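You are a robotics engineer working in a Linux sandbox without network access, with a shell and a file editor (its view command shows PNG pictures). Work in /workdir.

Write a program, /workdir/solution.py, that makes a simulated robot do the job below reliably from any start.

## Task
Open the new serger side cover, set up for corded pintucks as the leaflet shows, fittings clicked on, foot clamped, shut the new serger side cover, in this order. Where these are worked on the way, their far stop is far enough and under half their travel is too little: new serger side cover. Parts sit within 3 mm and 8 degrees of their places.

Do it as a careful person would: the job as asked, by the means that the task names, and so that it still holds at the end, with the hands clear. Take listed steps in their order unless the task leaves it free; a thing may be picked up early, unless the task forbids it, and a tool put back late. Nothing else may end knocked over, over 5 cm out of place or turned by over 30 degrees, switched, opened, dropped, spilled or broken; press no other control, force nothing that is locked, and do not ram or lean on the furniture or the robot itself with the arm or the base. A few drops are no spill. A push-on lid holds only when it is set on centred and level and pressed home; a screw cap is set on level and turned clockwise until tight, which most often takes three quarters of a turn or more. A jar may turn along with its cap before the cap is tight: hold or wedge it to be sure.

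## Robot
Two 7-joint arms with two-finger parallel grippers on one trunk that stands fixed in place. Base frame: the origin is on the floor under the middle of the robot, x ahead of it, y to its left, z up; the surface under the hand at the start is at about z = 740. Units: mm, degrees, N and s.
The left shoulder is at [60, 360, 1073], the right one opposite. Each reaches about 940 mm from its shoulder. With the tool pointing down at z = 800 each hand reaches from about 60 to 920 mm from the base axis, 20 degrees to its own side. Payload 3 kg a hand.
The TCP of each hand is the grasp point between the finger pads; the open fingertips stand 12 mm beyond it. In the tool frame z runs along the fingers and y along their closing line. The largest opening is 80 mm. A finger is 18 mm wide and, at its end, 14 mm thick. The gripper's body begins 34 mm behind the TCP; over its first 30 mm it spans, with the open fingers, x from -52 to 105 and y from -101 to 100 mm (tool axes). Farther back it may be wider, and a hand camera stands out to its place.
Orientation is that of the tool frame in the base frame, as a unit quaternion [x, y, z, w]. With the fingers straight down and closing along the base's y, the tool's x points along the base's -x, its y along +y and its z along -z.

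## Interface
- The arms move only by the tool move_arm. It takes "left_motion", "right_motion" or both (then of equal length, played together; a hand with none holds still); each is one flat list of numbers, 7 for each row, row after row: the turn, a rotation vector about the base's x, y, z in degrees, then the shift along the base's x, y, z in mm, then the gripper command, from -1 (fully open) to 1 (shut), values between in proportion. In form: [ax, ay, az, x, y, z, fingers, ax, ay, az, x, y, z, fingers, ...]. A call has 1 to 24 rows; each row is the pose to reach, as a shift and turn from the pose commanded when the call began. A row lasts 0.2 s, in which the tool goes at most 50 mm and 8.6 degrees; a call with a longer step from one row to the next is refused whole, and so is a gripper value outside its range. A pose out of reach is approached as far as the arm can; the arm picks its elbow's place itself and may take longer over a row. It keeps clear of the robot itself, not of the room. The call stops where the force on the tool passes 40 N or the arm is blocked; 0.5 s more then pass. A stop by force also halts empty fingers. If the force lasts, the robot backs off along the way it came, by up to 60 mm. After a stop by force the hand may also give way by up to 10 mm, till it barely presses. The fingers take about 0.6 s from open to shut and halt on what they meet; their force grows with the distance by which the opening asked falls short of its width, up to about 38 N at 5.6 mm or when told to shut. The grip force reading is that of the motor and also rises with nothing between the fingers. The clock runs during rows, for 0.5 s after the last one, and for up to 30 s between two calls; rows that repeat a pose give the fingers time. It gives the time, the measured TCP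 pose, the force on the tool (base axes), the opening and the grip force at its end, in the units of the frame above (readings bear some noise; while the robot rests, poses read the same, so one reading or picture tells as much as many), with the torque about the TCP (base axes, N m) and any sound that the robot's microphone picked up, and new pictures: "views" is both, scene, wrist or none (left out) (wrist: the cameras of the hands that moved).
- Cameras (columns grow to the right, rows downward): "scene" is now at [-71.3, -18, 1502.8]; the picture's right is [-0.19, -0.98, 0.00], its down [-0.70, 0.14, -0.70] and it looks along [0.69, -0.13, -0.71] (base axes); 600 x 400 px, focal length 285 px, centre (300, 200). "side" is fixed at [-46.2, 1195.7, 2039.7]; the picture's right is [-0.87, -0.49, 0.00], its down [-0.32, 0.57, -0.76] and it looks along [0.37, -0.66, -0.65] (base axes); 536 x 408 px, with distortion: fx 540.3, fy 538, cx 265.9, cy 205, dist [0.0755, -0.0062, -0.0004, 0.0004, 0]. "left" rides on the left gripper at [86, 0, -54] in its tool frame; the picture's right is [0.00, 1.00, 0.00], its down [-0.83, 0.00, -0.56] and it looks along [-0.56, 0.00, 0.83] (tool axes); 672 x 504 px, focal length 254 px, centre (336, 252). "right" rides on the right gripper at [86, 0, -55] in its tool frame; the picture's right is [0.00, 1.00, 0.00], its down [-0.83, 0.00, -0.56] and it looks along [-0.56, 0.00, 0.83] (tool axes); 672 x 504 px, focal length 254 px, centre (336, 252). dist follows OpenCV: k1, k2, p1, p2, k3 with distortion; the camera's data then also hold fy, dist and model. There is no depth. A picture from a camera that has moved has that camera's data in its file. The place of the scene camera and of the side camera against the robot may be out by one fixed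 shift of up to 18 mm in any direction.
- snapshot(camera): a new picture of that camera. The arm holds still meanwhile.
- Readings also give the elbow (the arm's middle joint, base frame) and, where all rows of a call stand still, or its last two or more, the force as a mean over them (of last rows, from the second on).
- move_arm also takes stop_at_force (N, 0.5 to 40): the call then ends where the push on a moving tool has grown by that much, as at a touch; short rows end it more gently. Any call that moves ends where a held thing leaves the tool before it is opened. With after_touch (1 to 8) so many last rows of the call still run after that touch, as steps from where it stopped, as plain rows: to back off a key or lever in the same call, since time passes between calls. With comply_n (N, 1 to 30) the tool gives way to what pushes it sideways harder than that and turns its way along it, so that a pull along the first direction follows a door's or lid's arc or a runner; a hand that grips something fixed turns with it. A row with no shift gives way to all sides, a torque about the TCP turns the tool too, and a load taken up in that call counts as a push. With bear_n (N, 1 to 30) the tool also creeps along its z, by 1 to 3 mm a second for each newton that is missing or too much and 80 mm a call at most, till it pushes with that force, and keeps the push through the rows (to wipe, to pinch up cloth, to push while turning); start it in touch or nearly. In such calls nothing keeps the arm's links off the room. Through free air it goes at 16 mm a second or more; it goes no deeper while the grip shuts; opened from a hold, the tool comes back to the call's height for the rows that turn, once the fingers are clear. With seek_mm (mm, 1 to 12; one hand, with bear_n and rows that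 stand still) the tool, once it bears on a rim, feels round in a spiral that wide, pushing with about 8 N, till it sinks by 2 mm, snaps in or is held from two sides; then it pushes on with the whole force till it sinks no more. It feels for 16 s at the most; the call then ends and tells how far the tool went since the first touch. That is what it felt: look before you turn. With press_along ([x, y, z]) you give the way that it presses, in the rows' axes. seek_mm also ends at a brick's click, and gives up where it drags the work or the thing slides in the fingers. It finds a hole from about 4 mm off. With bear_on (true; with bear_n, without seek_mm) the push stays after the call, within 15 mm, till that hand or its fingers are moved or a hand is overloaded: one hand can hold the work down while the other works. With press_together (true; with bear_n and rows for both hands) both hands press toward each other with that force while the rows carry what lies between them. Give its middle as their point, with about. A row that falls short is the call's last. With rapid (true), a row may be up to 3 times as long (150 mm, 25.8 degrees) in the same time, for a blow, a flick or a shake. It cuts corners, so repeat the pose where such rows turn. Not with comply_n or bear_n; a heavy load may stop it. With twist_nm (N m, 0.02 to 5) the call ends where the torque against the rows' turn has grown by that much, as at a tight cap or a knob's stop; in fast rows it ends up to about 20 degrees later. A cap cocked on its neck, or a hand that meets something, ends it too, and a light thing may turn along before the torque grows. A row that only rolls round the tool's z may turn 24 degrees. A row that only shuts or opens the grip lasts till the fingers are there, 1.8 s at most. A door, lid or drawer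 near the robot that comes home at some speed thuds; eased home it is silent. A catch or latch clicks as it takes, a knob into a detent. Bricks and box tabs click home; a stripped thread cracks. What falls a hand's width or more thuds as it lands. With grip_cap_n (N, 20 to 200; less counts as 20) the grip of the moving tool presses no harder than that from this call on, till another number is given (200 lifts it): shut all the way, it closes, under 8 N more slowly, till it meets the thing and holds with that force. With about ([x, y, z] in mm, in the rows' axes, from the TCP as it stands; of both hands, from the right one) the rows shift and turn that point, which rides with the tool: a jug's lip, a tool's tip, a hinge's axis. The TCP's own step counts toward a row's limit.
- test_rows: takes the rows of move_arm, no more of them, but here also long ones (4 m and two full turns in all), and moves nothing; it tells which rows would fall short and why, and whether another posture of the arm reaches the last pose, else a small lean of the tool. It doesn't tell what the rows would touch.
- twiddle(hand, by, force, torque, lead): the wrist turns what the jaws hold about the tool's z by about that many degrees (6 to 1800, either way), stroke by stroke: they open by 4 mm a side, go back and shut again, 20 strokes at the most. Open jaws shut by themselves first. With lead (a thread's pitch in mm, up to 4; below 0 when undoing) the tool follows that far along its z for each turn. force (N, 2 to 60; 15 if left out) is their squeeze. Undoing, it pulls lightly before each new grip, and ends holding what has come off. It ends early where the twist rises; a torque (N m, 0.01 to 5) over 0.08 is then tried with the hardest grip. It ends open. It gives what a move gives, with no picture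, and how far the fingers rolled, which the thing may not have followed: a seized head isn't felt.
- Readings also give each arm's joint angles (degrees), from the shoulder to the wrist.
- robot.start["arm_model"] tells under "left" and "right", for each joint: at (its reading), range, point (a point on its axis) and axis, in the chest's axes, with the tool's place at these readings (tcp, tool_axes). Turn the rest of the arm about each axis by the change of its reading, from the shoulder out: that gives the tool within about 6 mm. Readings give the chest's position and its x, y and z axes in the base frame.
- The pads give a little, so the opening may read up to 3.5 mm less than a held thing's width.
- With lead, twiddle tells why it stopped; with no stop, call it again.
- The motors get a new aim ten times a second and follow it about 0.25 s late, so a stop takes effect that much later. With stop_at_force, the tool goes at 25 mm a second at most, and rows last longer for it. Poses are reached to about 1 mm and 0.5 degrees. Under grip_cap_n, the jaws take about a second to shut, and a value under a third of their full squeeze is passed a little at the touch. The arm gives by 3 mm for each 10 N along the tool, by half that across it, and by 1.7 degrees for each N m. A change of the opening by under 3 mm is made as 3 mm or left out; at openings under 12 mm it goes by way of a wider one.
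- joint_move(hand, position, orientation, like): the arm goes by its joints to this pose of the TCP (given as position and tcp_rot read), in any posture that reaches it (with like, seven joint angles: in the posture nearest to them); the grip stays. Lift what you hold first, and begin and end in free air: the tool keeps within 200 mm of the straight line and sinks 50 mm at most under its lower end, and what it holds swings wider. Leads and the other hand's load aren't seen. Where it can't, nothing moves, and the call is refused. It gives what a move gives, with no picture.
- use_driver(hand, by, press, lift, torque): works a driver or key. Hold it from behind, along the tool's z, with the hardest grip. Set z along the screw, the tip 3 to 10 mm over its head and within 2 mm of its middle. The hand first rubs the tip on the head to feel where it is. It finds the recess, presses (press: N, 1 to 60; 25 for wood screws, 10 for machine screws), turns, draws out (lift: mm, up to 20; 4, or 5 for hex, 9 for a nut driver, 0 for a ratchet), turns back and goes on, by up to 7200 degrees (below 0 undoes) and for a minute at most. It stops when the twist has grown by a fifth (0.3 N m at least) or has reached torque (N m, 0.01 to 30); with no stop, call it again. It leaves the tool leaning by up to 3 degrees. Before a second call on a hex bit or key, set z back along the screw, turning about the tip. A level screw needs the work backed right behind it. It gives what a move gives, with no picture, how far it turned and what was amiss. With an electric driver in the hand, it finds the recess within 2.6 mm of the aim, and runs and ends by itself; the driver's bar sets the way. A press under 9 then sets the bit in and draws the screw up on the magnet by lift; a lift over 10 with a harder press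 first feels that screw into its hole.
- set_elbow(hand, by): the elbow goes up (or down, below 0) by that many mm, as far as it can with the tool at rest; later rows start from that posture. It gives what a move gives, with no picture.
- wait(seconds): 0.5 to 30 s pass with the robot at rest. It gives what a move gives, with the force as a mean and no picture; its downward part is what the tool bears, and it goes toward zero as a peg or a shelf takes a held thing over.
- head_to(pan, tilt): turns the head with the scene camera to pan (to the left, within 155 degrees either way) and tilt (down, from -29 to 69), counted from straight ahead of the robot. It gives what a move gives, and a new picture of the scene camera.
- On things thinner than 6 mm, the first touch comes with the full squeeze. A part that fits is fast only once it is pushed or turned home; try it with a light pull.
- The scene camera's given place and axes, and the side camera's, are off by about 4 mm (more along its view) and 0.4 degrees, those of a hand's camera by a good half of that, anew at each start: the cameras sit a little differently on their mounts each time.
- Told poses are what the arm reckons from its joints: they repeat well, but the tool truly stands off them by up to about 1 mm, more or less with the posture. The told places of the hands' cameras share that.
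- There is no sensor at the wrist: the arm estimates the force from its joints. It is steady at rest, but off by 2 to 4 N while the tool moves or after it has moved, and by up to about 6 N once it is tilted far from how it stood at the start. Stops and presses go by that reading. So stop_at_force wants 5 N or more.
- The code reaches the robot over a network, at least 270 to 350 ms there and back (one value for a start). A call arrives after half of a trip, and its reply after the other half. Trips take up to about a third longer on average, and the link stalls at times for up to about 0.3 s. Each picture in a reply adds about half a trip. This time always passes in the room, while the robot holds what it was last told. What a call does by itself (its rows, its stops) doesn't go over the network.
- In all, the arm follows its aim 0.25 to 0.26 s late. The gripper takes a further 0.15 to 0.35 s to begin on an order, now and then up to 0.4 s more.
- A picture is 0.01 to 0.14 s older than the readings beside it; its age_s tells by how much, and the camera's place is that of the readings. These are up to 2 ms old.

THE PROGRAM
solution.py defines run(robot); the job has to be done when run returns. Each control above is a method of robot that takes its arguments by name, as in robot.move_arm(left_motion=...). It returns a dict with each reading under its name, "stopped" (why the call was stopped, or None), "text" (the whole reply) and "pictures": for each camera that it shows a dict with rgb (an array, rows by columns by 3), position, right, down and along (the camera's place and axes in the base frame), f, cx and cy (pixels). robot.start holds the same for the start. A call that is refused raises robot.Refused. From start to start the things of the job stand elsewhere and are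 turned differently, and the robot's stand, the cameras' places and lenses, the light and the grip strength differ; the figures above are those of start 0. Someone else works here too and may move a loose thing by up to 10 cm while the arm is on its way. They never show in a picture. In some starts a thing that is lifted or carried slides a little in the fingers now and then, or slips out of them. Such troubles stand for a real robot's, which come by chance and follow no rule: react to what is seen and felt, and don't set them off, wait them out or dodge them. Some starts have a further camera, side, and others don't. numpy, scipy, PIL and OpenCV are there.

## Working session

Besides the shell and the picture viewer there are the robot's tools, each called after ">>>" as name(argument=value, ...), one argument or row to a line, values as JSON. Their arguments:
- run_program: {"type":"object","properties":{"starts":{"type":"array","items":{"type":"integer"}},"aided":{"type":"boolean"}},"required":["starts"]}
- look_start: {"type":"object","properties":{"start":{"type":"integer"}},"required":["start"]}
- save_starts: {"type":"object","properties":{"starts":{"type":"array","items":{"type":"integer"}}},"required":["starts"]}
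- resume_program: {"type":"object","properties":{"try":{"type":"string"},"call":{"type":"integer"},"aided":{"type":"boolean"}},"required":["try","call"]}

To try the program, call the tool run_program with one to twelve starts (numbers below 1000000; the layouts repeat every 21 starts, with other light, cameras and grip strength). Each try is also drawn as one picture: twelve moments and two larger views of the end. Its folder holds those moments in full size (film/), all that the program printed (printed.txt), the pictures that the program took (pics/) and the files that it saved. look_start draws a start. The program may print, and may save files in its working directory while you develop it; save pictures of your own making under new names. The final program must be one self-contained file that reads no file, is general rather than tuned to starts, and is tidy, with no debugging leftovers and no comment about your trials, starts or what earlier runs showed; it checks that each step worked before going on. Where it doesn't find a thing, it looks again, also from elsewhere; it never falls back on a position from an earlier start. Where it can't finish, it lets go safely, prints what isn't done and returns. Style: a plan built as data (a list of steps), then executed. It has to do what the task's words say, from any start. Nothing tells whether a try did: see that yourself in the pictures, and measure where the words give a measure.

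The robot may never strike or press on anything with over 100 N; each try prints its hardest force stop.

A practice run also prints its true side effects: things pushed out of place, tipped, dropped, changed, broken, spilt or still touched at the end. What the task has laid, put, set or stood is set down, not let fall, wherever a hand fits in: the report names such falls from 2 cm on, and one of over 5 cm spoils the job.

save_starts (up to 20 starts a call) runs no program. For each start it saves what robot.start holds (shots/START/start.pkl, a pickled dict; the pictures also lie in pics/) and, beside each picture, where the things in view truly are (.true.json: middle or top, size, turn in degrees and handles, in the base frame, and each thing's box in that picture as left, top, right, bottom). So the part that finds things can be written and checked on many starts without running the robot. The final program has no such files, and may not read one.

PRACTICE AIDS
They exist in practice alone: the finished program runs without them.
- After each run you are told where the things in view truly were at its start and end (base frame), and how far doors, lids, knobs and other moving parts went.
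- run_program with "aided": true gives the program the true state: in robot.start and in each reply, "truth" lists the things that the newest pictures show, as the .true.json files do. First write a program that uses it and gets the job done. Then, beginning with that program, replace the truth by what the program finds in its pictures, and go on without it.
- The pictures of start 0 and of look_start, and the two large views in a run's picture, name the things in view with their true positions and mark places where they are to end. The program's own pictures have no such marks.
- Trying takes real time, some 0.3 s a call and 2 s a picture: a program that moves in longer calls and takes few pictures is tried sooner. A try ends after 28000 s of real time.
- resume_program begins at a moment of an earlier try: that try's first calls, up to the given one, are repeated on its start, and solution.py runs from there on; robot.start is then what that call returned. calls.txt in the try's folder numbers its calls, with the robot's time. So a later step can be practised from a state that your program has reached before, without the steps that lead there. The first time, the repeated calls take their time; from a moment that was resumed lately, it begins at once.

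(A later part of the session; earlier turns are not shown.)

```bash
cd /workdir && cat src/i_stance.py src/j_work.py
```

```text
# ---------------------------------------------------------------- choosing how to carry a round part

ROOMY, GOOD = 12.0, 6.0
TILTS = (0, 10, -10, 20, -20, 30, -30, 40, -40, 50, -50, 60, -60)
BED_STOP = (-90, -138, BED)


class Spot:
    """A place where a part stands or is to stand, the things it rests on there, and the lift that frees it."""

    def __init__(self, pose, ground, rise, short=0.0):
        self.pose, self.ground, self.rise, self.short = pose, ground, rise, short

    def raised(self, by):
        """The same for a part that slides down the last bit by itself, where no hand fits in."""
        return Spot(self.pose.shifted(by * Z), self.ground, self.rise - by, by)


class Stance:
    """A hand at a spot: its pose, the shifts by which it comes and goes with the part, and the one without."""

    def __init__(self, score, hand, spot, pose, loaded, empty):
        self.score, self.hand, self.spot, self.pose, self.loaded, self.empty = score, hand, spot, pose, loaded, empty


class Chooser:
    """Finds the roomiest way to carry a part, as the bench stands now."""

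    def __init__(self, bench, hands):
        self.bench, self.hands = bench, hands
        self.stance, self.fixed_stance, self.ways_off = map(functools.cache, (self.stance, self.fixed_stance, self.ways_off))

    def ways_off(self, kind, spot, name):
        """Rows of shifts that free a part, the plainest first: straight up, or first aside along the table."""
        if spot.ground != ("table",):
            return [[spot.rise * Z]]
        balls, solids = carried(kind.balls, spot.pose), self.bench.solids(name, *spot.ground)
        ways = []
        for aside in [0 * Z, *rings((20, 4), (45, 4), (80, 4), (130, 4), count=12)]:
            way = [aside, aside + spot.rise * Z][not aside.any():]
            room = clearance(solids, swept(balls, shifts_along(way)), ROOMY)
            if room.min() > min(room[0], GOOD) - 1:
                ways.append((min(room[-8:].min(), GOOD) - 0.03 * np.linalg.norm(aside), way))
        return [way for _, way in sorted(ways, key=lambda pair: -pair[0])]

    def stance(self, hand, kind, spot, tilt, name=None):
        """The roomiest stance with this tilt that the arm can take, or None. A name says that the part is there."""
        rolls = sorted(range(-170, 171, 5), key=abs)
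        poses = [kind.grasp(spot.pose.p, hand.middle + roll, tilt) for roll in rolls]
        poses = [pose for pose in poses if hand.chain.spare(pose) > 2]
        if not poses:
            return None
        solids, ground = self.bench.solids(name, *spot.ground), self.bench.named(*spot.ground)
        own = hand_balls(kind.opening)
        bodies = np.array([carried(own, pose) for pose in poses])
        bounds = np.min([clearance(solids, bodies, ROOMY), 4 * clearance(ground, bodies, ROOMY),
                         [hand.chain.spare(pose) for pose in poses]], axis=0)
        out, best, least = 55.0 if spot.rise > 100 else max(55.0, spot.rise), None, 2.0
        for k in np.argsort(-bounds.round(), kind="stable"):
            if bounds[k] < least + 0.5:
                break
            pose, back = poses[k], -poses[k].R[:, 2]

            def roomiest(ways):
                found = (0.0, None)
                for way in ways:
                    room = min(clearance(solids, swept(bodies[k], shifts_along(way)), ROOMY).min(), bounds[k],
                               hand.chain.spare(pose.shifted(way[-1])))
                    found = (room, way) if room > found[0] else found
                    if room > bounds[k] - 2:
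                        break
                return found
            without, empty = roomiest([[out * Z]] * (abs(tilt) < 65) + [[out * back]] * (tilt != 0))
            if without <= least:
                continue
            ways = self.ways_off(kind, spot, name)
            with_part, loaded = roomiest(ways[:4] + [way for way in ways[4:] if tilt and
                                                     abs(wrapped(heading(way[0]) - heading(back))) < 25])
            palm = clearance(self.bench.named(name), swept(bodies[k, :len(PALM)], np.outer((0, 0.5, 1), empty[0])))
            score = min(with_part, without, 2 * palm.min())
            if score > least:
                score = min(score, hand.arm_room(solids + ground, [pose.shifted(by) for by in (*empty, 0 * Z, *loaded)]))
            if score > least:
                best, least = Stance(score, hand, spot, pose, loaded, empty[0]), score
        return best

    def fixed_stance(self, hand, part, spot, grasp):
        """The stance in which a hand has a part at a spot by a grasp that is given in the part's frame."""
        pose, own = spot.pose @ grasp, hand_balls(part.kind.opening)
        way = [pose.backed(45), pose, pose.shifted(spot.rise * Z)]
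        solids, ground = self.bench.solids(part.name, *spot.ground), self.bench.named(*spot.ground)
        score = min(ROOMY, *map(hand.chain.spare, way),
                    2 * clearance(part.kind.body, [carried(PALM, grasp.backed(by)) for by in (0, 25)]).min())
        if score > 2:
            bodies = [carried(own, step) for step in sweep(way)]
            score = min(score, clearance(solids, bodies, ROOMY).min(), ROOMY * clearance(ground, bodies, 1.0).min())
        if score > 2:
            score = min(score, hand.arm_room(solids + ground, way))
        return Stance(score, hand, spot, pose, [spot.rise * Z], way[0].p - pose.p)

    def fixed_carry(self, part, choices):
        """Stances to take and to leave a part: of the choices (grasp, spot), the first roomy one or else the best."""
        source, best = self.bench.spot_of(part), (2.0, None)
        for (grasp, spot), hand in itertools.product(choices, self.hands):
            take = self.fixed_stance(hand, part, source, grasp)
            leave = self.fixed_stance(hand, part, spot, grasp) if take.score > best[0] else take
            if min(take.score, leave.score) > best[0]:
                best = min(take.score, leave.score), (take, leave)
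            if best[0] > GOOD:
                break
        if best[1] is None:
            raise Trouble(f"no hand can take the {part.name}")
        return best[1]

    def carry(self, part, source, target):
        """The best single carry, as (score, [(stance to take it, stance to leave it)])."""
        best = (0.0, [])
        for tilt in TILTS:
            cost = 0.04 * abs(tilt)
            for hand in self.hands:
                if best[0] >= ROOMY - cost - 1:
                    return best
                leave = self.stance(hand, part.kind, target, tilt)
                if leave and leave.score - cost > best[0]:
                    take = self.stance(hand, part.kind, source, tilt, part.name)
                    if take and min(take.score, leave.score) - cost > best[0]:
                        best = min(take.score, leave.score) - cost, [(take, leave)]
        return best

    def carries(self, parts, target):
        """The best way to bring one of the parts to the target, in one carry or by way of a stop: (score, part, legs)."""
        sources = {part: self.bench.spot_of(part) for part in parts}
        targets = [target] + [target.raised(8), target.raised(17)] * (parts[0].kind is HOLDER)
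        stops = [None, Spot(self.bench.serger @ level(*BED_STOP), ("bed",), 12), *self.table_spots(parts)[:1]]
        best = (0.0, parts[0], [])
        for goal, stop, (part, source) in itertools.product(targets, stops, sources.items()):
            if best[0] >= GOOD and part is parts[0]:
                break
            if stop is None:
                score, legs = self.carry(part, source, goal)
            elif np.linalg.norm(stop.pose.p - source.pose.p) > 60:
                last = self.carry(part, stop, goal)
                first = self.carry(part, source, stop) if 0.85 * last[0] > best[0] else (0, [])
                score, legs = 0.85 * min(first[0], last[0]), first[1] + last[1]
            else:
                continue
            if score > best[0]:
                best = score, part, legs
        return best

    def table_spots(self, parts):
        """Free spots to the right of the serger, well away from the parts."""
        away = [Post(part.pose.p, 100, 130) for part in parts]
        return [Spot(Pose(place), ("table",), 160)
                for place in self.bench.free_places((-320, -700), (260, -200), (-80, -470), away)]

    def next_move(self, parts, target):
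        """The part to carry next and its legs: one of the parts, or a neighbour that has to make room for it."""
        score, part, legs = self.carries(parts, target)
        neighbours = sorted((other for other in self.bench.parts.values()
                             if other.loose and other.kind.is_round and other not in parts),
                            key=lambda other: np.linalg.norm(other.pose.p - part.pose.p))[:4]
        for group in [[other] for other in neighbours] + [neighbours] if score < GOOD / 2 and neighbours else ():
            if Chooser(self.bench.lacking(group), self.hands).carries(parts, target)[0] > score + 2:
                for other, spot in itertools.product(group, self.table_spots(parts)[:4]):
                    room, aside = self.carry(other, self.bench.spot_of(other), spot)
                    if room > GOOD / 2:
                        return other, aside
        if score <= 0:
            raise Trouble(f"no hand can bring the {part.name} to its place")
        return part, legs


# ---------------------------------------------------------------- the moves that the steps are made of

OUTLOOKS = {
    "left": [(430, 330, 1220, -10, 8), (380, 90, 1200, 15, 22), (620, 230, 1220, 20, -20), (620, 440, 1200, -60, 10),
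             (680, 300, 1200, -105, -8)],
    "right": [(430, -450, 1220, 5, 8), (380, -190, 1200, -5, 22), (660, -380, 1220, -30, -20),
              (560, -750, 1200, -20, 10), (620, -620, 1200, 60, 10), (700, -500, 1200, 105, -8)]}


class Hold:
    """A part in a hand, and how it lies in the tool's frame."""

    def __init__(self, hand, part, meant):
        """The pads have centred the part, even if the tool is not quite where it was meant to be."""
        self.hand, self.part, self.gap, self.source = hand, part, hand.gap, part.pose
        self.settle((hand.pose.inverse() @ part.pose).shifted(-hand.pose.local(meant.p)[1] * Y))
        part.pose = None

    def settle(self, pose):
        self.pose, self.hand.load = pose, carried(self.part.kind.balls, pose)

    def check(self):
        """Looks at the part in the fingers, and follows up any slide."""
        view, tool, shape = self.hand.look(), self.hand.pose, self.part.kind.shape
        if self.hand.gap < self.gap / 2:
            raise Trouble(f"the {self.part.name} has slipped out of the fingers")
        still, _ = best_fit([view], shape, [tool @ self.pose], (0.4, 0.4, 0.4, 0.2, 0.2, 0.2), reaches=(3, 2))
        starts = [tool @ Pose((0, 0, 0), turn(Y, lean)) @ self.pose for lean in (0, -6, 6)]
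        slides = [0 * Z, -4 * Z, -8 * Z, *np.outer((4, 8, 13, 19), tool.R[:, 2])]
        score, pose = best_fit([view], shape, [start.shifted(by) for start in starts for by in slides],
                               (2, 0.5, 2, 0.5, 3, 0.5), axes=tool.R, reaches=(6, 4, 2, 2))
        if score > max(still + 0.2, SURE):
            self.settle(tool.inverse() @ pose)
        if self.part.kind is BAR:
            self.sight_tip(view)

    def sight_tip(self, view):
        """The stem's sides tell in which direction its tip lies from the camera, and its end how far away."""
        pose = self.hand.pose @ self.pose
        sight = unit((pose.p - view.pose.p) * (1, 1, 0))
        starts = [pose.shifted(by * np.cross(sight, Z)) for by in (0, -2, 2, -4, 4)]
        score, pose = best_fit([view], STEM, starts, (1, 1, 0, 0, 0, 0), reaches=(3, 2, 1.5))
        end = end_of_rod(view, pose.at(45 * Z), pose.p)
        if end is not None and abs(farther := (view.at_height(end, pose.p[2]) - pose.p) @ sight + 3) < 15:
            pose = pose.shifted(farther * sight)
        if score > SURE:
            self.settle(self.hand.pose.inverse() @ pose)

    def tool_for(self, base, R):
        """The tool's pose, turned about as given, that stands the part upright on a point."""
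        lean = np.cross(R @ self.pose.R[:, 2], Z)
        angle = math.degrees(math.asin(np.linalg.norm(lean)))
        return placed(turn(unit(lean), min(angle, 10)) @ R if angle > 1 else R, base, self.pose.p)


class Worker:
    """Both hands at the bench."""

    def __init__(self, robot):
        self.rig, self.bench, self.hold = Rig(robot), Bench(), None
        self.left, self.right, self.parts = self.rig.left, self.rig.right, self.bench.parts

    def on_serger(self, u, v, z, azimuth, tilt, tip=PAD_TIP):
        return self.bench.serger @ placed(pointing(azimuth, tilt), vec(u, v, z), tip)

    def other(self, hand):
        return self.right if hand is self.left else self.left

    def obstacles(self, hand, *without):
        return self.bench.solids(*without) + [self.other(hand).bulk()]

    def chooser(self):
        return Chooser(self.bench, (self.right, self.left))

    def handiest(self, way):
        """The hand whose arm takes a way most easily."""
        return max((self.left, self.right), key=lambda hand: max(
            (merit for merit, *_ in hand.postures_for(self.bench.solids(), way)), default=-np.inf))

    def try_travel(self, hand, goal, then=()):
        """Goes to a pose from which the ones after it can be reached. False if there is no way."""
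        solids = self.obstacles(hand)
        route = hand.plan(solids, goal, then)
        if route:
            hand.take_route(solids, route)
        return route is not None

    def park(self, hand):
        if np.linalg.norm(hand.pose.p - hand.home.p) > 10 and not self.try_travel(hand, hand.home):
            raise Trouble(f"the {hand.side} hand finds no way back")

    def travel(self, hand, goal, then=()):
        self.park(self.other(hand))
        if not self.try_travel(hand, goal, then):
            raise Trouble(f"the {hand.side} hand finds no way")

    def open_to(self, hand, opening):
        """Sets the opening of the empty hand; at its home, if there is no room for that where it is."""
        if opening > hand.gap and clearance(self.obstacles(hand), carried(hand_balls(opening), hand.pose)) < 3:
            self.park(hand)
        if opening != hand.opening:
            hand.grip(opening)

    def look_round(self, *hands):
        """Views of the table from above."""
        views = []
        for hand in hands:
            self.open_to(hand, OPEN)
            self.park(self.other(hand))
            for *place, azimuth, tilt in OUTLOOKS[hand.side]:
                if self.try_travel(hand, Pose(place, pointing(azimuth, tilt))):
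                    views.append(hand.look())
        return views

    def look_at(self, point, count=1):
        """Close views of a point, from directions well apart."""
        views, machine = [], self.bench.named(*SERGER_BODY, *COVER_BODY)
        for hand in sorted((self.left, self.right), key=lambda hand: np.linalg.norm(hand.home.p - point)):
            for distance, tilt, roll in itertools.product((75, 130), (0, 30, -30), (-45, 0, 45, -90, 90, -135, 135)):
                pose = placed(pointing(hand.middle + roll * hand.chain.handed, tilt), point, (35, 0, distance))
                eye = pose.at(HAND_CAMERA.p)
                if (len(views) < count and all(unit(eye - point) @ unit(view.pose.p - point) < 0.85 for view in views) and
                        hand.chain.spare(pose) > 0 and unhidden(eye, point + 15 * Z, machine)):
                    self.open_to(hand, OPEN)
                    self.park(self.other(hand))
                    if self.try_travel(hand, pose):
                        views.append(hand.look())
        return views

    def review(self, view):
        moved = self.bench.review(view)
        if moved:
            raise Trouble(f"no longer in its place: {', '.join(moved)}")
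        return view

    def approach(self, part, take):
        """Brings the empty hand before a part, measuring it anew on the way. Returns the pose to grip it in."""
        hand, before, views = take.hand, part.located().pose, []
        grasp = take.spot.pose.inverse() @ take.pose
        pose = before @ grasp
        entry = pose.shifted(take.empty)
        self.open_to(hand, part.kind.opening)
        self.park(self.other(hand))
        if any(self.try_travel(hand, entry.shifted(far), [entry, pose])
               for far in (take.empty + 40 * Z, 90 * Z, 1.5 * take.empty)):
            views.append(self.review(hand.look()))
        self.travel(hand, entry, [pose, *(pose.shifted(by) for by in take.loaded)])
        views.append(self.review(hand.look()))
        if not self.bench.measure(part, views[-1:]) or not self.bench.measure(part, views, (3, 2, 2)):
            part.pose = None
            raise Trouble(f"the {part.name} isn't where it was")
        if np.linalg.norm(part.pose.p - before.p) > 6:
            raise Trouble(f"the {part.name} has moved")
        return part.pose @ grasp

    @contextlib.contextmanager
    def reaching_in(self, hand, *way_out):
        """However the work inside ends, the hand opens as before and comes out, unless it has taken a part.

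        The way out is made of poses, or of shifts from where the hand then is.
        """
        opening = hand.opening
        try:
            yield
        finally:
            if self.hold is None:
                hand.grip(opening)
                hand.go(*(leg if isinstance(leg, Pose) else hand.aim.shifted(leg)
                          for leg in way_out or [hand.aim.backed(45)]), step=10)

    def close_on(self, hand, what, gap):
        hand.grip(0)
        if abs(hand.gap - gap) > 0.1 * gap + 2:
            raise Trouble(f"the fingers have missed the {what}")

    def take(self, hand, part, pose, gap=None):
        """Goes the last bit to a part and grips it."""
        with self.reaching_in(hand, hand.aim):
            if hand.touch(pose, 6, 9) > 3:
                raise Trouble(f"something is in the way to the {part.name}")
            self.close_on(hand, part.name, gap or part.kind.gap)
            self.hold = Hold(hand, part, pose)

    def let_go(self, opening, *way_out):
        hand, part = self.hold.hand, self.hold.part
        part.pose, hand.load, self.hold = hand.pose @ self.hold.pose, NO_LOAD, None
        hand.grip(opening)
        hand.must_go(*way_out, step=10)

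    def set_down(self, goal, height=20.0, slack=3.0):
        """Lowers the held part from over its place till it stands. Returns how high it has come to rest."""
        hand = self.hold.hand
        hand.go_exactly(goal.shifted(height * Z), step=10)
        hand.touch(goal.shifted(-slack * Z), 4 if height > 20 else 2)
        return hand.pose.p[2] - goal.p[2]

    def feel_in(self, goal, height):
        """Feels round for the hole that the held part has missed, and lowers it to the goal."""
        hand = self.hold.hand
        hand.play([hand.aim] * 2, bear_n=10, seek_mm=5, press_along=[0, 0, -1])
        hand.aim = hand.pose
        goal = Pose((*hand.pose.p[:2], goal.p[2]), goal.R)
        if hand.pose.p[2] - goal.p[2] < height - 1.5:
            hand.touch(goal.shifted(-3 * Z))
        return hand.pose.p[2] - goal.p[2]

    def pick(self, part, take):
        pose = self.approach(part, take)
        self.take(take.hand, part, pose)
        take.hand.must_go(*[pose.shifted(by) for by in take.loaded], step=12)

    def press_on(self, hand, top):
        """Presses down with the tips of the shut fingers, from just over a pose. True if something has snapped home."""
        hand.go_exactly(top.shifted(5 * Z), step=5)
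        with self.reaching_in(hand, top.shifted(25 * Z)):
            hand.touch(top.shifted(-5 * Z), 1, 5)
            return hand.press()

    def carry(self, part, take, leave, snaps=False):
        """Takes a round part by one stance and leaves it by another."""
        hand, spot = take.hand, leave.spot
        self.pick(part, take)
        way_in = [leave.pose.shifted(by) for by in reversed(leave.loaded)]
        self.travel(hand, way_in[0], way_in[1:] + [leave.pose])
        self.hold.check()
        goal = self.hold.tool_for(spot.pose.p, leave.pose.R)
        for by in leave.loaded[:0:-1]:
            hand.must_go(goal.shifted(by), goal.shifted(leave.loaded[0]), step=12)
        on_pin = spot.ground[0] not in ("table", "bed")
        height = self.set_down(goal, spot.rise - 4 if on_pin else 10, 0 if spot.short else 3)
        if on_pin and height > 6:
            height = self.feel_in(goal, height)
        if height > 6:
            hand.go(goal.shifted(spot.rise * Z), step=10)
            raise Trouble(f"the {part.name} doesn't go down")
        snapped = snaps and hand.press()
        self.let_go(part.kind.opening, hand.pose.shifted(leave.empty))
        self.confirm(hand, part, spot.pose.shifted(-spot.short * Z))
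        return snapped

    def confirm(self, hand, part, place, tolerance=4.0):
        """Looks whether a part that has just been let go stands at a place; if need be, again from higher up."""
        for _ in range(2):
            part.pose = place
            if self.bench.measure(part, [hand.look()]) and np.linalg.norm(part.pose.p - place.p) < tolerance:
                return
            part.pose = place
            self.try_travel(hand, hand.aim.shifted(50 * Z))
        part.pose = None
        raise Trouble(f"the {part.name} doesn't stand where it was put")

    def recover(self):
        """After a trouble: frees the hands, and finds again what has been lost sight of."""
        if self.hold:
            hand, part, source = self.hold.hand, self.hold.part, self.hold.source
            if hand.gap > self.hold.gap / 2 and part.kind is BAR:
                return
            if hand.gap > self.hold.gap / 2:
                goal = source @ self.hold.pose.inverse()
                self.travel(hand, goal.shifted(80 * Z), [goal])
                self.set_down(goal)
                self.let_go(part.kind.opening, goal.backed(55))
                part.pose = source
            hand.load, self.hold = NO_LOAD, None
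        if self.bench.serger and any(part.pose is None for part in self.parts.values()):
            self.bench.find_all(self.look_round(self.left, self.right))
```

```bash
cd /workdir && cat src/k_job.py devtail.py
```

```text
# ---------------------------------------------------------------- the steps

FOOT_READY, FOOT_SEAT = level(-60.8, -70.4, BED, -90), level(-30.1, -70.2, BED, -90)
GUIDE_READY, GUIDE_SEAT = level(-116, -118, BED, -42), level(-74.4, -66.6, 849, -90)
TOE_GRASP = placed(pointing(90, 48), vec(0, -16, 1.3), PAD_TIP)
BAR_DEPTH = 35.0


class Job(Worker):
    """Each step raises Trouble unless it has seen, felt or heard that it worked, and may then be begun anew."""

    def survey(self):
        hands = self.left, self.right
        for hand in hands:
            self.park(hand)
        views = self.look_round(*hands)
        found = calibrate(hands, views)
        missing = self.bench.find_all(views)
        if missing and missing != ["foot"]:
            raise Trouble(f"not found: {', '.join(missing)}")
        self.bench.map_clutter(views, found)

    def inspect(self, *parts):
        """Takes a close look at the foot or the guide."""
        centre = next(part for part in parts if part.pose).pose.p
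        views = self.look_at(centre)
        for part in parts:
            if not (part.pose and self.bench.measure(part, views) or self.bench.find(part, views, around(centre, 130, 2))):
                part.pose = None
                raise Trouble(f"the {part.name} isn't to be seen")

    def see_at_plate(self, hand, part):
        """Measures the foot or the guide against the needle plate. Returns its pose on the serger."""
        self.open_to(hand, OPEN)
        self.travel(hand, self.on_serger(-115, -70, 925, 0, 0, (0, 0, 0)))
        view = hand.look()
        self.bench.find_plate(view)
        starts = [part.pose.shifted(by * self.bench.plate.R[:, 0]) for by in (0, -3, 3, -7)]
        score, part.pose = best_fit([view], part.kind.shape, starts, (3, 3, 0, 0, 0, 4), reaches=(6, 4, 2, 1.5))
        if score < 0.55:
            part.pose = None
            raise Trouble(f"the {part.name} isn't where it was put")
        return self.bench.plate.inverse() @ part.pose

    def bring_to_bed(self, part, grasp, opening, place):
        """Lays the foot or the guide ready on the bed."""
        hand, pose, place = self.left, part.pose @ grasp, self.bench.serger @ place
        self.open_to(hand, opening)
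        self.travel(hand, pose.shifted(45 * Z), [pose])
        hand.go_exactly(hand.aim)
        self.take(hand, part, pose)
        hand.must_go(pose.shifted(45 * Z), step=10)
        goal = place @ self.hold.pose.inverse()
        self.travel(hand, goal.backed(25).shifted(5 * Z), [goal])
        self.set_down(goal, 9, 4)
        self.let_go(part.kind.gap + 10, hand.pose.backed(25).shifted(5 * Z))
        part.pose = place
        self.see_at_plate(hand, part)

    def lay_foot(self):
        foot = self.parts["foot"]
        self.inspect(*(part for part in (self.parts["guide"], foot) if part.loose))
        low = -2.0 if TABLE + 10 < foot.pose.p[2] < BED - 10 else 1.0
        self.bring_to_bed(foot, placed(pointing(90, 30), vec(0, -8, low), PAD_TIP), 34, FOOT_READY)

    def lay_guide(self):
        guide = self.parts["guide"]
        self.inspect(guide)
        self.bring_to_bed(guide, GUIDE.grasp(3.5 * X, 0, 30), 22, GUIDE_READY)

    def cover_grasp(self, angle):
        handle = self.bench.cover_frame(angle).at((-29.5, 5.5, 83))
        return placed(pointing(self.bench.serger.yaw + 90, angle / 5 - 80), handle, (7, 0, 8))

    def swing_cover(self, angle):
        hand, start, heard = self.left, self.bench.cover, len(self.rig.sounds)
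        arc = [self.cover_grasp(a) for a in np.linspace(start, angle + 3, int(abs(angle - start) / 2) + 2)]
        self.open_to(hand, 56)
        self.travel(hand, arc[0].backed(45), arc)
        with self.reaching_in(hand):
            hand.touch(arc[0], 5, 9)
            self.close_on(hand, "cover's handle", 40)
            hand.play(arc[1:] + arc[-1:])
            for beyond in range(1, -11, -2) if angle == 0 else ():
                if self.rig.heard(heard) or not hand.go(self.cover_grasp(beyond), step=1.5):
                    break
            self.bench.cover = float(min(np.arange(0, COVER_TRAVEL + 1),
                                         key=lambda a: np.linalg.norm(self.cover_grasp(a).p - hand.pose.p)))
            if hand.gap < 30 or abs(self.bench.cover - angle) > 4 or angle == 0 and not self.rig.heard(heard):
                raise Trouble("the cover hasn't come along")
        self.bench.cover = angle

    @contextlib.contextmanager
    def by_the_toe(self, hand, pose):
        """Grips the foot's toe just over the plate, from the tool's pose for that. Gives how much higher it grips."""
        back = self.bench.serger.R @ vec(-25, 0, 15)
        self.open_to(hand, 30)
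        self.travel(hand, pose.shifted(back), [pose])
        hand.go_exactly(pose.shifted(4 * Z), step=8)
        hand.touch(pose.shifted(-4 * Z), 1)
        lift = (hand.pose.p[2] - pose.p[2] + 0.3) * Z
        with self.reaching_in(hand, back):
            hand.go_exactly(pose.shifted(lift))
            self.close_on(hand, "foot", FOOT.gap)
            yield lift

    def toe_hand(self):
        return self.handiest([self.bench.serger @ place @ TOE_GRASP for place in (FOOT_READY, FOOT_SEAT)])

    def slide_foot(self):
        hand, foot, serger = self.toe_hand(), self.parts["foot"], self.bench.serger
        self.see_at_plate(hand, foot)
        pose, goal = foot.pose @ TOE_GRASP, self.bench.plate @ FOOT_SEAT @ TOE_GRASP
        for _ in range(4):
            with self.by_the_toe(hand, pose) as lift:
                if np.linalg.norm(goal.p - pose.p) > 22:
                    hand.go_exactly(goal.shifted(lift - 20 * serger.R[:, 0]), step=2, stop_at_force=15)
                hand.go_exactly(goal.shifted(lift), step=1.5, stop_at_force=15)
            foot.pose = serger @ FOOT_SEAT
            error = FOOT_SEAT.p - self.see_at_plate(hand, foot).p
            if (np.abs(error[:2]) < (1.0, 1.1)).all():
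                return
            pose, goal = goal, goal.shifted(serger.R @ (error * (1, 1, 0)))
        raise Trouble("the foot doesn't come to its place under the presser bar")

    def lever_push(self, angle, lift=0.0):
        u, _, z = Pose(LEVER_PIVOT, turn(Y, -angle)).at((-23, 0, 0))
        return self.on_serger(u - 10, 37.2, z + 8 + lift, 90, -78, (-9, 0, 12))

    def clamp_foot(self):
        hand, aside = self.left, 35 * self.bench.serger.R[:, 1]
        self.open_to(hand, 0)
        self.travel(hand, self.lever_push(0, 12).shifted(aside), [self.lever_push(0), self.lever_push(60)])
        hand.go_exactly(self.lever_push(0, 6), step=6, stop_at_force=9)
        heard = len(self.rig.sounds)
        with self.reaching_in(hand, self.lever_push(45, 6), self.lever_push(45, 8).shifted(aside)):
            hand.play([self.lever_push(angle) for angle in range(0, 41, 3)])
            for angle in range(45, 90, 6):
                clicked = self.rig.heard(heard)
                if not hand.go(self.lever_push(angle), step=1.3) or clicked:
                    break
        if not self.rig.heard(heard):
            raise Trouble("the lever hasn't clicked down")

    def try_foot(self):
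        """Tries the foot with a light pull and push, which also draws its pin into the notch if it is just beside it."""
        hand, foot = self.toe_hand(), self.parts["foot"]
        error = FOOT_SEAT.p[0] - self.see_at_plate(hand, foot).p[0]
        onward = math.copysign(1, error) * self.bench.serger.R[:, 0]
        with self.by_the_toe(hand, foot.pose @ TOE_GRASP):
            start, reached = hand.aim, []
            for by in (3, -2, 3):
                hand.go(start.shifted((abs(error) + by) * onward), step=1)
                reached.append(hand.pose.p @ onward)
            hand.go(start.shifted(abs(error) * onward), step=1)
        if np.ptp(reached) > 2.2 or np.linalg.norm((self.see_at_plate(hand, foot).p - FOOT_SEAT.p)[:2]) > 1.8:
            raise Trouble("the foot isn't held")
        foot.loose = False

    @staticmethod
    def tube_grasp(guide, height):
        return guide @ placed(pointing(90, 40), vec(4, -1, height), PAD_TIP)

    def drop_in_guide(self):
        """Takes the guide by its tube, the only grip that has room at the pocket, and lowers it in."""
        hand, guide = self.right, self.parts["guide"]
        pose, seat = self.tube_grasp(guide.pose, 6), self.bench.plate @ GUIDE_SEAT
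        self.open_to(hand, 14)
        self.travel(hand, pose.shifted(25 * Z), [pose, self.tube_grasp(seat, 16), self.tube_grasp(seat, 6)])
        hand.go_exactly(pose.shifted(12 * Z), step=8)
        hand.must_go(pose.shifted(3 * Z), step=4)
        hand.touch(pose.shifted(-4 * Z), 0.7, 5)
        height = 6.6 + hand.pose.p[2] - pose.p[2]
        with self.reaching_in(hand, pose.shifted(25 * Z)):
            if abs(height - 6.4) > 2.5:
                raise Trouble("the fingers don't come down beside the guide's tube")
            hand.go(self.tube_grasp(guide.pose, height))
            self.close_on(hand, "guide", 9.5)
            self.hold = Hold(hand, guide, pose)
        goal = self.tube_grasp(seat, height)
        hand.must_go(hand.aim.shifted(4 * Z), goal.shifted(10 * Z), step=9)
        for offset in ((0, 0), (-1.2, 0), (1.2, 0), (0, 1.2), (0, -1.2), (-2.4, 0), (2.4, 0)):
            if self.set_down(goal.shifted(seat.R @ vec(*offset[::-1], 0)), 7) < 3.5:
                break
        self.let_go(15, hand.pose.shifted(22 * Z))

    def seat_guide(self):
        hand, guide = self.right, self.parts["guide"]
        in_pocket = np.linalg.norm((self.see_at_plate(hand, guide).p - GUIDE_SEAT.p)[:2]) < 4
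        if not in_pocket:
            self.drop_in_guide()
        hand.grip(0)
        top = placed(pointing(self.bench.serger.yaw, 40), guide.pose.at((4, 0, 15.3)), PAD_TIP)
        if in_pocket:
            self.travel(hand, top.shifted(20 * Z), [top])
        if not self.press_on(hand, top):
            raise Trouble("the guide hasn't snapped in")
        guide.pose, guide.loose = self.bench.plate @ GUIDE_SEAT, False

    def mount(self, names, pin, height, snaps=False):
        """Puts one of the named parts on a pin."""
        parts = [self.parts[name] for name in names if self.parts[name].loose]
        part = None
        while part not in parts:
            part, legs = self.chooser().next_move(parts, self.bench.seat(pin, height))
            for take, leave in legs:
                snapped = self.carry(part, take, leave, snaps and leave.spot.ground[0] == f"pin {pin}")
        if snaps and not snapped:
            raise Trouble(f"the {part.name} hasn't snapped on")
        part.loose = False

    def in_mast(self, askew, rise=0.0):
        return Spot(self.bench.serger @ level(*MAST, MAST_TOP - BAR_DEPTH, 90 + askew), ("mast",), rise)

    def bar_carry(self, masts):
        """Stances to bring the bar to one of the spots, if possible with its stem far enough off to be seen whole."""
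        return self.chooser().fixed_carry(self.parts["bar"], [
            (grasp, mast) for distance in (143, 110) for mast in masts for grasp in BAR_GRASPS
            if (grasp @ HAND_CAMERA).local(BAR.low * Z)[2] > distance])

    def raise_bar(self):
        bar = self.parts["bar"]
        take, leave = self.bar_carry([self.in_mast(askew, BAR_DEPTH + 20) for askew in sorted(range(-180, 180, 20), key=abs)])
        hand, mast = take.hand, leave.spot
        self.pick(bar, take)
        self.travel(hand, leave.pose.shifted(mast.rise * Z), [leave.pose])
        sight = unit((mast.pose.p - hand.pose.at(HAND_CAMERA.p)) * (1, 1, 0))
        for offset in (*np.outer((0, 3.5, -3.5, 7, -7), sight), *np.outer((3.5, -3.5), np.cross(sight, Z))):
            self.hold.check()
            goal = mast.pose.shifted(offset) @ self.hold.pose.inverse()
            if -4 < self.set_down(goal, mast.rise - 10, 7) < 8:
                self.let_go(BAR.opening, hand.pose.backed(45))
                return self.confirm(hand, bar, mast.pose)
            hand.must_go(goal.shifted(mast.rise * Z), step=10)
        raise Trouble("the thread bar doesn't go into the mast")

    def bar_askew(self):
        return wrapped(self.parts["bar"].located().pose.yaw - self.bench.serger.yaw - 90)

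    def turn_bar(self):
        bar = self.parts["bar"]
        for _ in range(6):
            if abs(self.bar_askew()) < 3:
                return
            take, leave = self.bar_carry([self.in_mast(share * self.bar_askew()) for share in (0, 0.3, 0.55, 0.75)])
            hand, pose = take.hand, self.approach(bar, take)
            angle = wrapped(leave.spot.pose.yaw - bar.pose.yaw)
            arc = [bar.pose @ level(0, 0, 0, part) @ bar.pose.inverse() @ pose
                   for part in np.linspace(0, angle, int(abs(angle) / 4) + 2)]
            with self.reaching_in(hand):
                hand.touch(pose, 6, 9)
                self.close_on(hand, "thread bar", BAR.gap)
                hand.play(arc + arc[-1:])
                place = bar.pose @ level(0, 0, 0, wrapped(heading(hand.pose.R[:, 2]) - heading(pose.R[:, 2])))
            self.confirm(hand, bar, place)
        raise Trouble("the thread bar doesn't come round")

    def click_bar(self):
        hand, bar = self.right, self.parts["bar"]
        crown = bar.located().pose.at((0, 0, 177))
        tops = (placed(pointing(azimuth + 180, tilt), crown, (-9, 0, 12))
                for tilt in (-50, -65, -35) for azimuth in self.bench.serger.yaw + vec(0, 20, 40, -20))
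        self.open_to(hand, 0)
        top = next((top for top in tops if self.try_travel(hand, top.shifted(25 * Z), [top])), None)
        if top is None or not self.press_on(hand, top):
            raise Trouble("the thread bar hasn't snapped in")
        bar.loose = False
        self.try_travel(hand, hand.aim.backed(60))
        self.confirm(hand, bar, bar.pose)
        if abs(self.bar_askew()) > 7:
            raise Trouble("the thread bar has snapped in askew")

    def stand_clear(self):
        for hand in (self.left, self.right):
            self.park(hand)


# ---------------------------------------------------------------- the plan

HOLDERS = ("holder 1", "holder 2", "holder 3")
PLAN = [
    ("look the table over", Job.survey),
    ("lay the foot ready on the needle plate", Job.lay_foot),
    ("lay the guide ready on the bed", Job.lay_guide),
    ("open the side cover", Job.swing_cover, COVER_TRAVEL),
    ("slide the foot under the presser bar", Job.slide_foot),
    ("clamp the foot with the lever", Job.clamp_foot),
    ("try the foot with a light pull", Job.try_foot),
    ("click the guide into its pocket", Job.seat_guide),
    ("put a cone holder on the middle pin", Job.mount, HOLDERS, 1, DECK),
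    ("put a cone holder on the left pin", Job.mount, HOLDERS, 0, DECK),
    ("put a cone holder on the right pin", Job.mount, HOLDERS, 2, DECK),
    ("put the yellow cone on the middle pin", Job.mount, ["yellow cone"], 1, DECK + 4),
    ("put the orange cone on the left pin", Job.mount, ["orange cone"], 0, DECK + 4),
    ("put the blue cone on the right pin", Job.mount, ["blue cone"], 2, DECK + 4),
    ("put the cord reel on the front pin", Job.mount, ["reel"], 3, DECK),
    ("click the cap on over the reel", Job.mount, ["cap"], 3, DECK + 36, True),
    ("stand the thread bar in the mast", Job.raise_bar),
    ("turn the bar's long arm to the left", Job.turn_bar),
    ("click the bar home", Job.click_bar),
    ("shut the side cover", Job.swing_cover, 0.0),
    ("take the hands clear", Job.stand_clear)]
TRIES = 6


def carry_out(job, title, action, *arguments):
    """Does one step, beginning anew after each trouble. False if it can't be done."""
    for attempt in range(TRIES):
        try:
            if attempt:
                job.recover()
            action(job, *arguments)
            print(f"done: {title}")
            return True
        except Trouble as trouble:
            print(f"trouble: {title}: {trouble}")
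    return False


def run(robot):
    job = Job(robot)
    for number, step in enumerate(PLAN):
        if not carry_out(job, *step):
            for action in (job.recover, job.stand_clear):
                with contextlib.suppress(Trouble):
                    action()
            print("not done:", "; ".join(title for title, *_ in PLAN[number:]))
            return


# ---- dev logging
import pickle as _pickle, time as _time, traceback as _tb, builtins as _b
_LOG=open('log.txt','w');_VIEWS=[];_S={'n':0,'job':None}
def _r(x,n=1): return np.round(np.asarray(x,float),n).tolist()
def _log(*a):
    j=_S['job'];_b.print(f"[{_S['n']} t{j.rig.reply.get('time',0):.0f}]" if j else '',*a,file=_LOG,flush=True)
def print(*a):
    _log('#####',*a)
    if not str(a[0]).startswith('done'): _b.print(f"[{_S['n']}]",*a)
def tilt_of(R): return math.degrees(math.atan2(-R[2, 0], -R[2, 2]))
Hand.azimuth=lambda self,R: self.middle + wrapped(heading(R[:, 1]) - 90.0 - self.middle)
def _loc(p):
    F=_S['job'].bench.serger
    return _r(F.local(p) if F else p)
def _pp(P):
    if P is None: return None
    F=_S['job'].bench.serger
    return f"{_loc(P.p)} yaw {wrapped(P.yaw-(F.yaw if F else 0)):.1f} lean {math.degrees(math.acos(min(1,abs(P.R[2,2])))):.1f}"
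def _wrap(cls,name,post):
    f=getattr(cls,name)
    def g(self,*a,**k):
        t=_time.process_time();out=f(self,*a,**k);post(self,out,_time.process_time()-t,*a,**k);return out
    setattr(cls,name,g)
_call=Rig.call
def _c(self,control,**k):
    n=len(self.sounds);_S['n']+=1
    try: out=_call(self,control,**k)
    except Trouble as t:
        h=self.left if k.get('hand')=='left' else self.right;_log('  REFUSED',str(t)[:70],_r(h.pose.p,0),_r(h.joints,0),_r(k.get('position',0),0),_r(k.get('like',0),0));raise
    if self.halt or len(self.sounds)>n or control not in('move_arm','joint_move') or 'seek_mm' in k:
        h=self.left if 'left_motion' in k or k.get('hand')=='left' else self.right
        _log('  call',control,h.side,_loc(h.pose.p),'F',_r(h.force),'gap',h.gap,self.sounds[n:],(self.halt or '')[:90],[l for l in out['text'].splitlines() if l.split(':')[0].split('_')[0].split()[0] not in('left','right','time','chest','head','stopped','heard')][:3] if 'seek_mm' in k else '')
    return out
Rig.call=_c
def _look(h,v,t):
    _VIEWS.append(dict(n=_S['n'],side=h.side,tool=(h.pose.p,h.pose.R),gap=h.gap,truth=h.rig.reply.get('truth')));_log('  look',h.side,_loc(h.pose.p),f'az {h.azimuth(h.pose.R):.0f} tilt {tilt_of(h.pose.R):.0f} gap {h.gap}')
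_wrap(Hand,'look',_look)
_wrap(Hand,'touch',lambda h,o,t,*a,**k:_log('  touch short',_r(o),_loc(h.pose.p)))
_wrap(Hand,'press',lambda h,o,t,*a,**k:_log('  press',o,_loc(h.pose.p)))
_wrap(Hand,'grip',lambda h,o,t,*a,**k:_log('  grip',a,h.gap))
_wrap(Hand,'plan',lambda h,o,t,s,g,*a,**k:(o is None or t>2) and _log('  plan',h.side,_loc(g.p),f'az {h.azimuth(g.R):.0f} tilt {tilt_of(g.R):.0f}',o and (len(o),sum(x[2] for x in o)),f'{t:.1f}s',_r(h.joints,0)))
_wrap(Worker,'set_down',lambda w,o,t,*a,**k:_log('  set_down height',_r(o)))
_wrap(Worker,'feel_in',lambda w,o,t,*a,**k:_log('  feel_in height',_r(o)))
_wrap(Bench,'find',lambda b,o,t,p,*a,**k:_log('  find',p.name,o,_pp(p.pose),f'{t:.1f}s'))
_wrap(Bench,'find_serger',lambda b,o,t,*a,**k:_log('  serger',b.serger and (_r(b.serger.p),_r(b.serger.yaw,2))))
_meas=Bench.measure
def _m(b,p,views,*a,**k):
    before=p.pose;o=_meas(b,p,views,*a,**k)
    import sys
    if sys._getframe(1).f_code.co_name!='review' or not o: _log('  measure',sys._getframe(1).f_code.co_name,p.name,o,_pp(p.pose),'by',_r(p.pose.p-before.p),_r(fit(views,p.kind.shape,p.pose,(0,)*6,reaches=(2,))[1],2))
    return o
Bench.measure=_m
_chk=Hold.check
def _ck(h):
    s=h.pose;_VIEWS[-1]['next_hold']=(s.p,s.R);o=_chk(h);_VIEWS[-1]['hold']=(h.part.name,s.p,s.R)
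    if h.pose is not s: _log('  SLID in hand',_r(h.pose.p-s.p),_r(rotation_vector(h.pose.R@s.R.T)))
    return o
Hold.check=_ck
_wrap(Job,'see_at_plate',lambda j,o,t,h,p:_log('  at plate',p.name,_r(o.p),_r(o.yaw)))
_wrap(Chooser,'fixed_carry',lambda c,o,t,p,*a:_log('  fixed',p.name,o[0].hand.side,'grasp',_r(p.pose.local(o[0].pose.p),0),_r(o[0].pose.R[:,2]@p.pose.R,2),'to',_pp(o[1].spot.pose),_r([o[0].score,o[1].score],0),f'{t:.0f}s'))
_wrap(Bench,'find_plate',lambda b,o,t,v:_log('  plate',_pp(b.plate)))
_wrap(Chooser,'next_move',lambda c,o,t,*a:_log('  move',o[0].name,[(a.hand.side,round(tilt_of(a.pose.R)),round(a.hand.azimuth(a.pose.R)),round(a.score),_r(a.loaded,0),round(a.hand.azimuth(b.pose.R)),round(b.score),b.spot.ground[0],b.spot.short) for a,b in o[1]],f'{t:.0f}s'))
_play=Hand.play
def _p(h,poses,**k):
    q0=h.joints;q=h.chain.follow(poses,q0);q=q[0,-1] if len(q) else None
    o=_play(h,poses,**k)
    if o and (q is None or np.abs(q-h.joints).max()>4): _log('  JOINTS',h.side,len(poses),_r(q0,0),'->',_r(h.joints,0),'model',q is not None and _r(q,0))
    return o
Hand.play=_p
_wrap(Hand,'take_route',lambda h,o,t,s,r:np.abs(h.joints-r[-1].posture).max()>4 and _log('  ROUTE END',h.side,_r(h.joints,0),'planned',_r(r[-1].posture,0)))
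import zlib as _z, base64 as _b64
_RESUME=None
def _flat(x):
    if isinstance(x,Pose): return ('POSE',x.p.tolist(),x.R.tolist())
    if isinstance(x,Part): return ('PART',x.name)
    if isinstance(x,Hand): return ('HAND',x.side)
    if isinstance(x,dict): return {k:_flat(v) for k,v in x.items()}
    if type(x) in (list,tuple): return type(x)(_flat(v) for v in x)
    return x
def _unflat(x,j):
    if type(x) is tuple and x and type(x[0]) is str and x[0] in('POSE','PART','HAND'): return Pose(*x[1:]) if x[0]=='POSE' else j.parts[x[1]] if x[0]=='PART' else getattr(j,x[1])
    if isinstance(x,dict): return {k:_unflat(v,j) for k,v in x.items()}
    if type(x) in (list,tuple): return type(x)(_unflat(v,j) for v in x)
    return x
_rel=Relief.__init__
def _ri(s,cells,heights): _rel(s,cells,heights);s.heights=heights
Relief.__init__=_ri
def _save(j,title):
    b=j.bench;pick=lambda o,*no:_flat({k:v for k,v in vars(o).items() if k not in no})
    st=dict(n=_S['n'],title=title,bench=pick(b,'parts','clutter','bare'),bare=None if b.bare is None else np.uint8(np.minimum(b.bare,255)),heights=b.clutter and np.int16(b.clutter[0].heights),
            parts={k:pick(p,'kind') for k,p in j.parts.items()},hands={h.side:_flat(dict(correction=h.correction,opening=h.opening,aim=h.aim,load=h.load)) for h in (j.left,j.right)},
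            hold=j.hold and pick(j.hold,'leave'),model={k:j.rig.robot.start.get(k) for k in('arm_model','chest position','chest axes')})
    open(f"state_{_S['n']}.b64",'w').write(_b64.b64encode(_z.compress(_pickle.dumps(st))).decode())
def _restore(j,st):
    vars(j.bench).update(_unflat(st['bench'],j));j.bench.bare=None if st['bare'] is None else st['bare']*1.0
    if len(st['heights']): j.bench.clutter=[Relief(grid(*REACH,10),st['heights']*1.0)]
    for k,v in st['parts'].items(): vars(j.parts[k]).update(_unflat(v,j))
    for k,v in st['hands'].items(): vars(getattr(j,k)).update(_unflat(v,j))
    if st['hold']: j.hold=Hold.__new__(Hold);vars(j.hold).update(_unflat(st['hold'],j))
    _S['n']=st['n']
_co=carry_out
def carry_out(job,title,*a):
    if _RESUME and not _S.get('on') and title!=_RESUME['title']: return True
    _S['on']=True;_S['title']=title;_save(job,title);return _co(job,title,*a)
_rec=Job.recover
def _rc(j,*a): _save(j,_S.get('title'));return _rec(j,*a)
Job.recover=_rc
_init=Job.__init__
def _i(self,robot):
    if _RESUME: robot.start.update({k:v for k,v in _RESUME['model'].items() if k not in robot.start})
    _init(self,robot);_S['job']=self
    if _RESUME: _restore(self,_RESUME)
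Job.__init__=_i
_run=run
def run(robot):
    try: _run(robot)
    except Exception: _b.print(_tb.format_exc()[-900:]);_log(_tb.format_exc())
    j=_S['job'];F=j.bench.serger
    _pickle.dump(dict(views=_VIEWS,corr={h.side:(h.correction.p,h.correction.R) for h in (j.left,j.right)},serger=F and (F.p,F.R)),open('views.pkl','wb'))
    _b.print('calls',_S['n'],'cpu',round(_time.process_time()))
```

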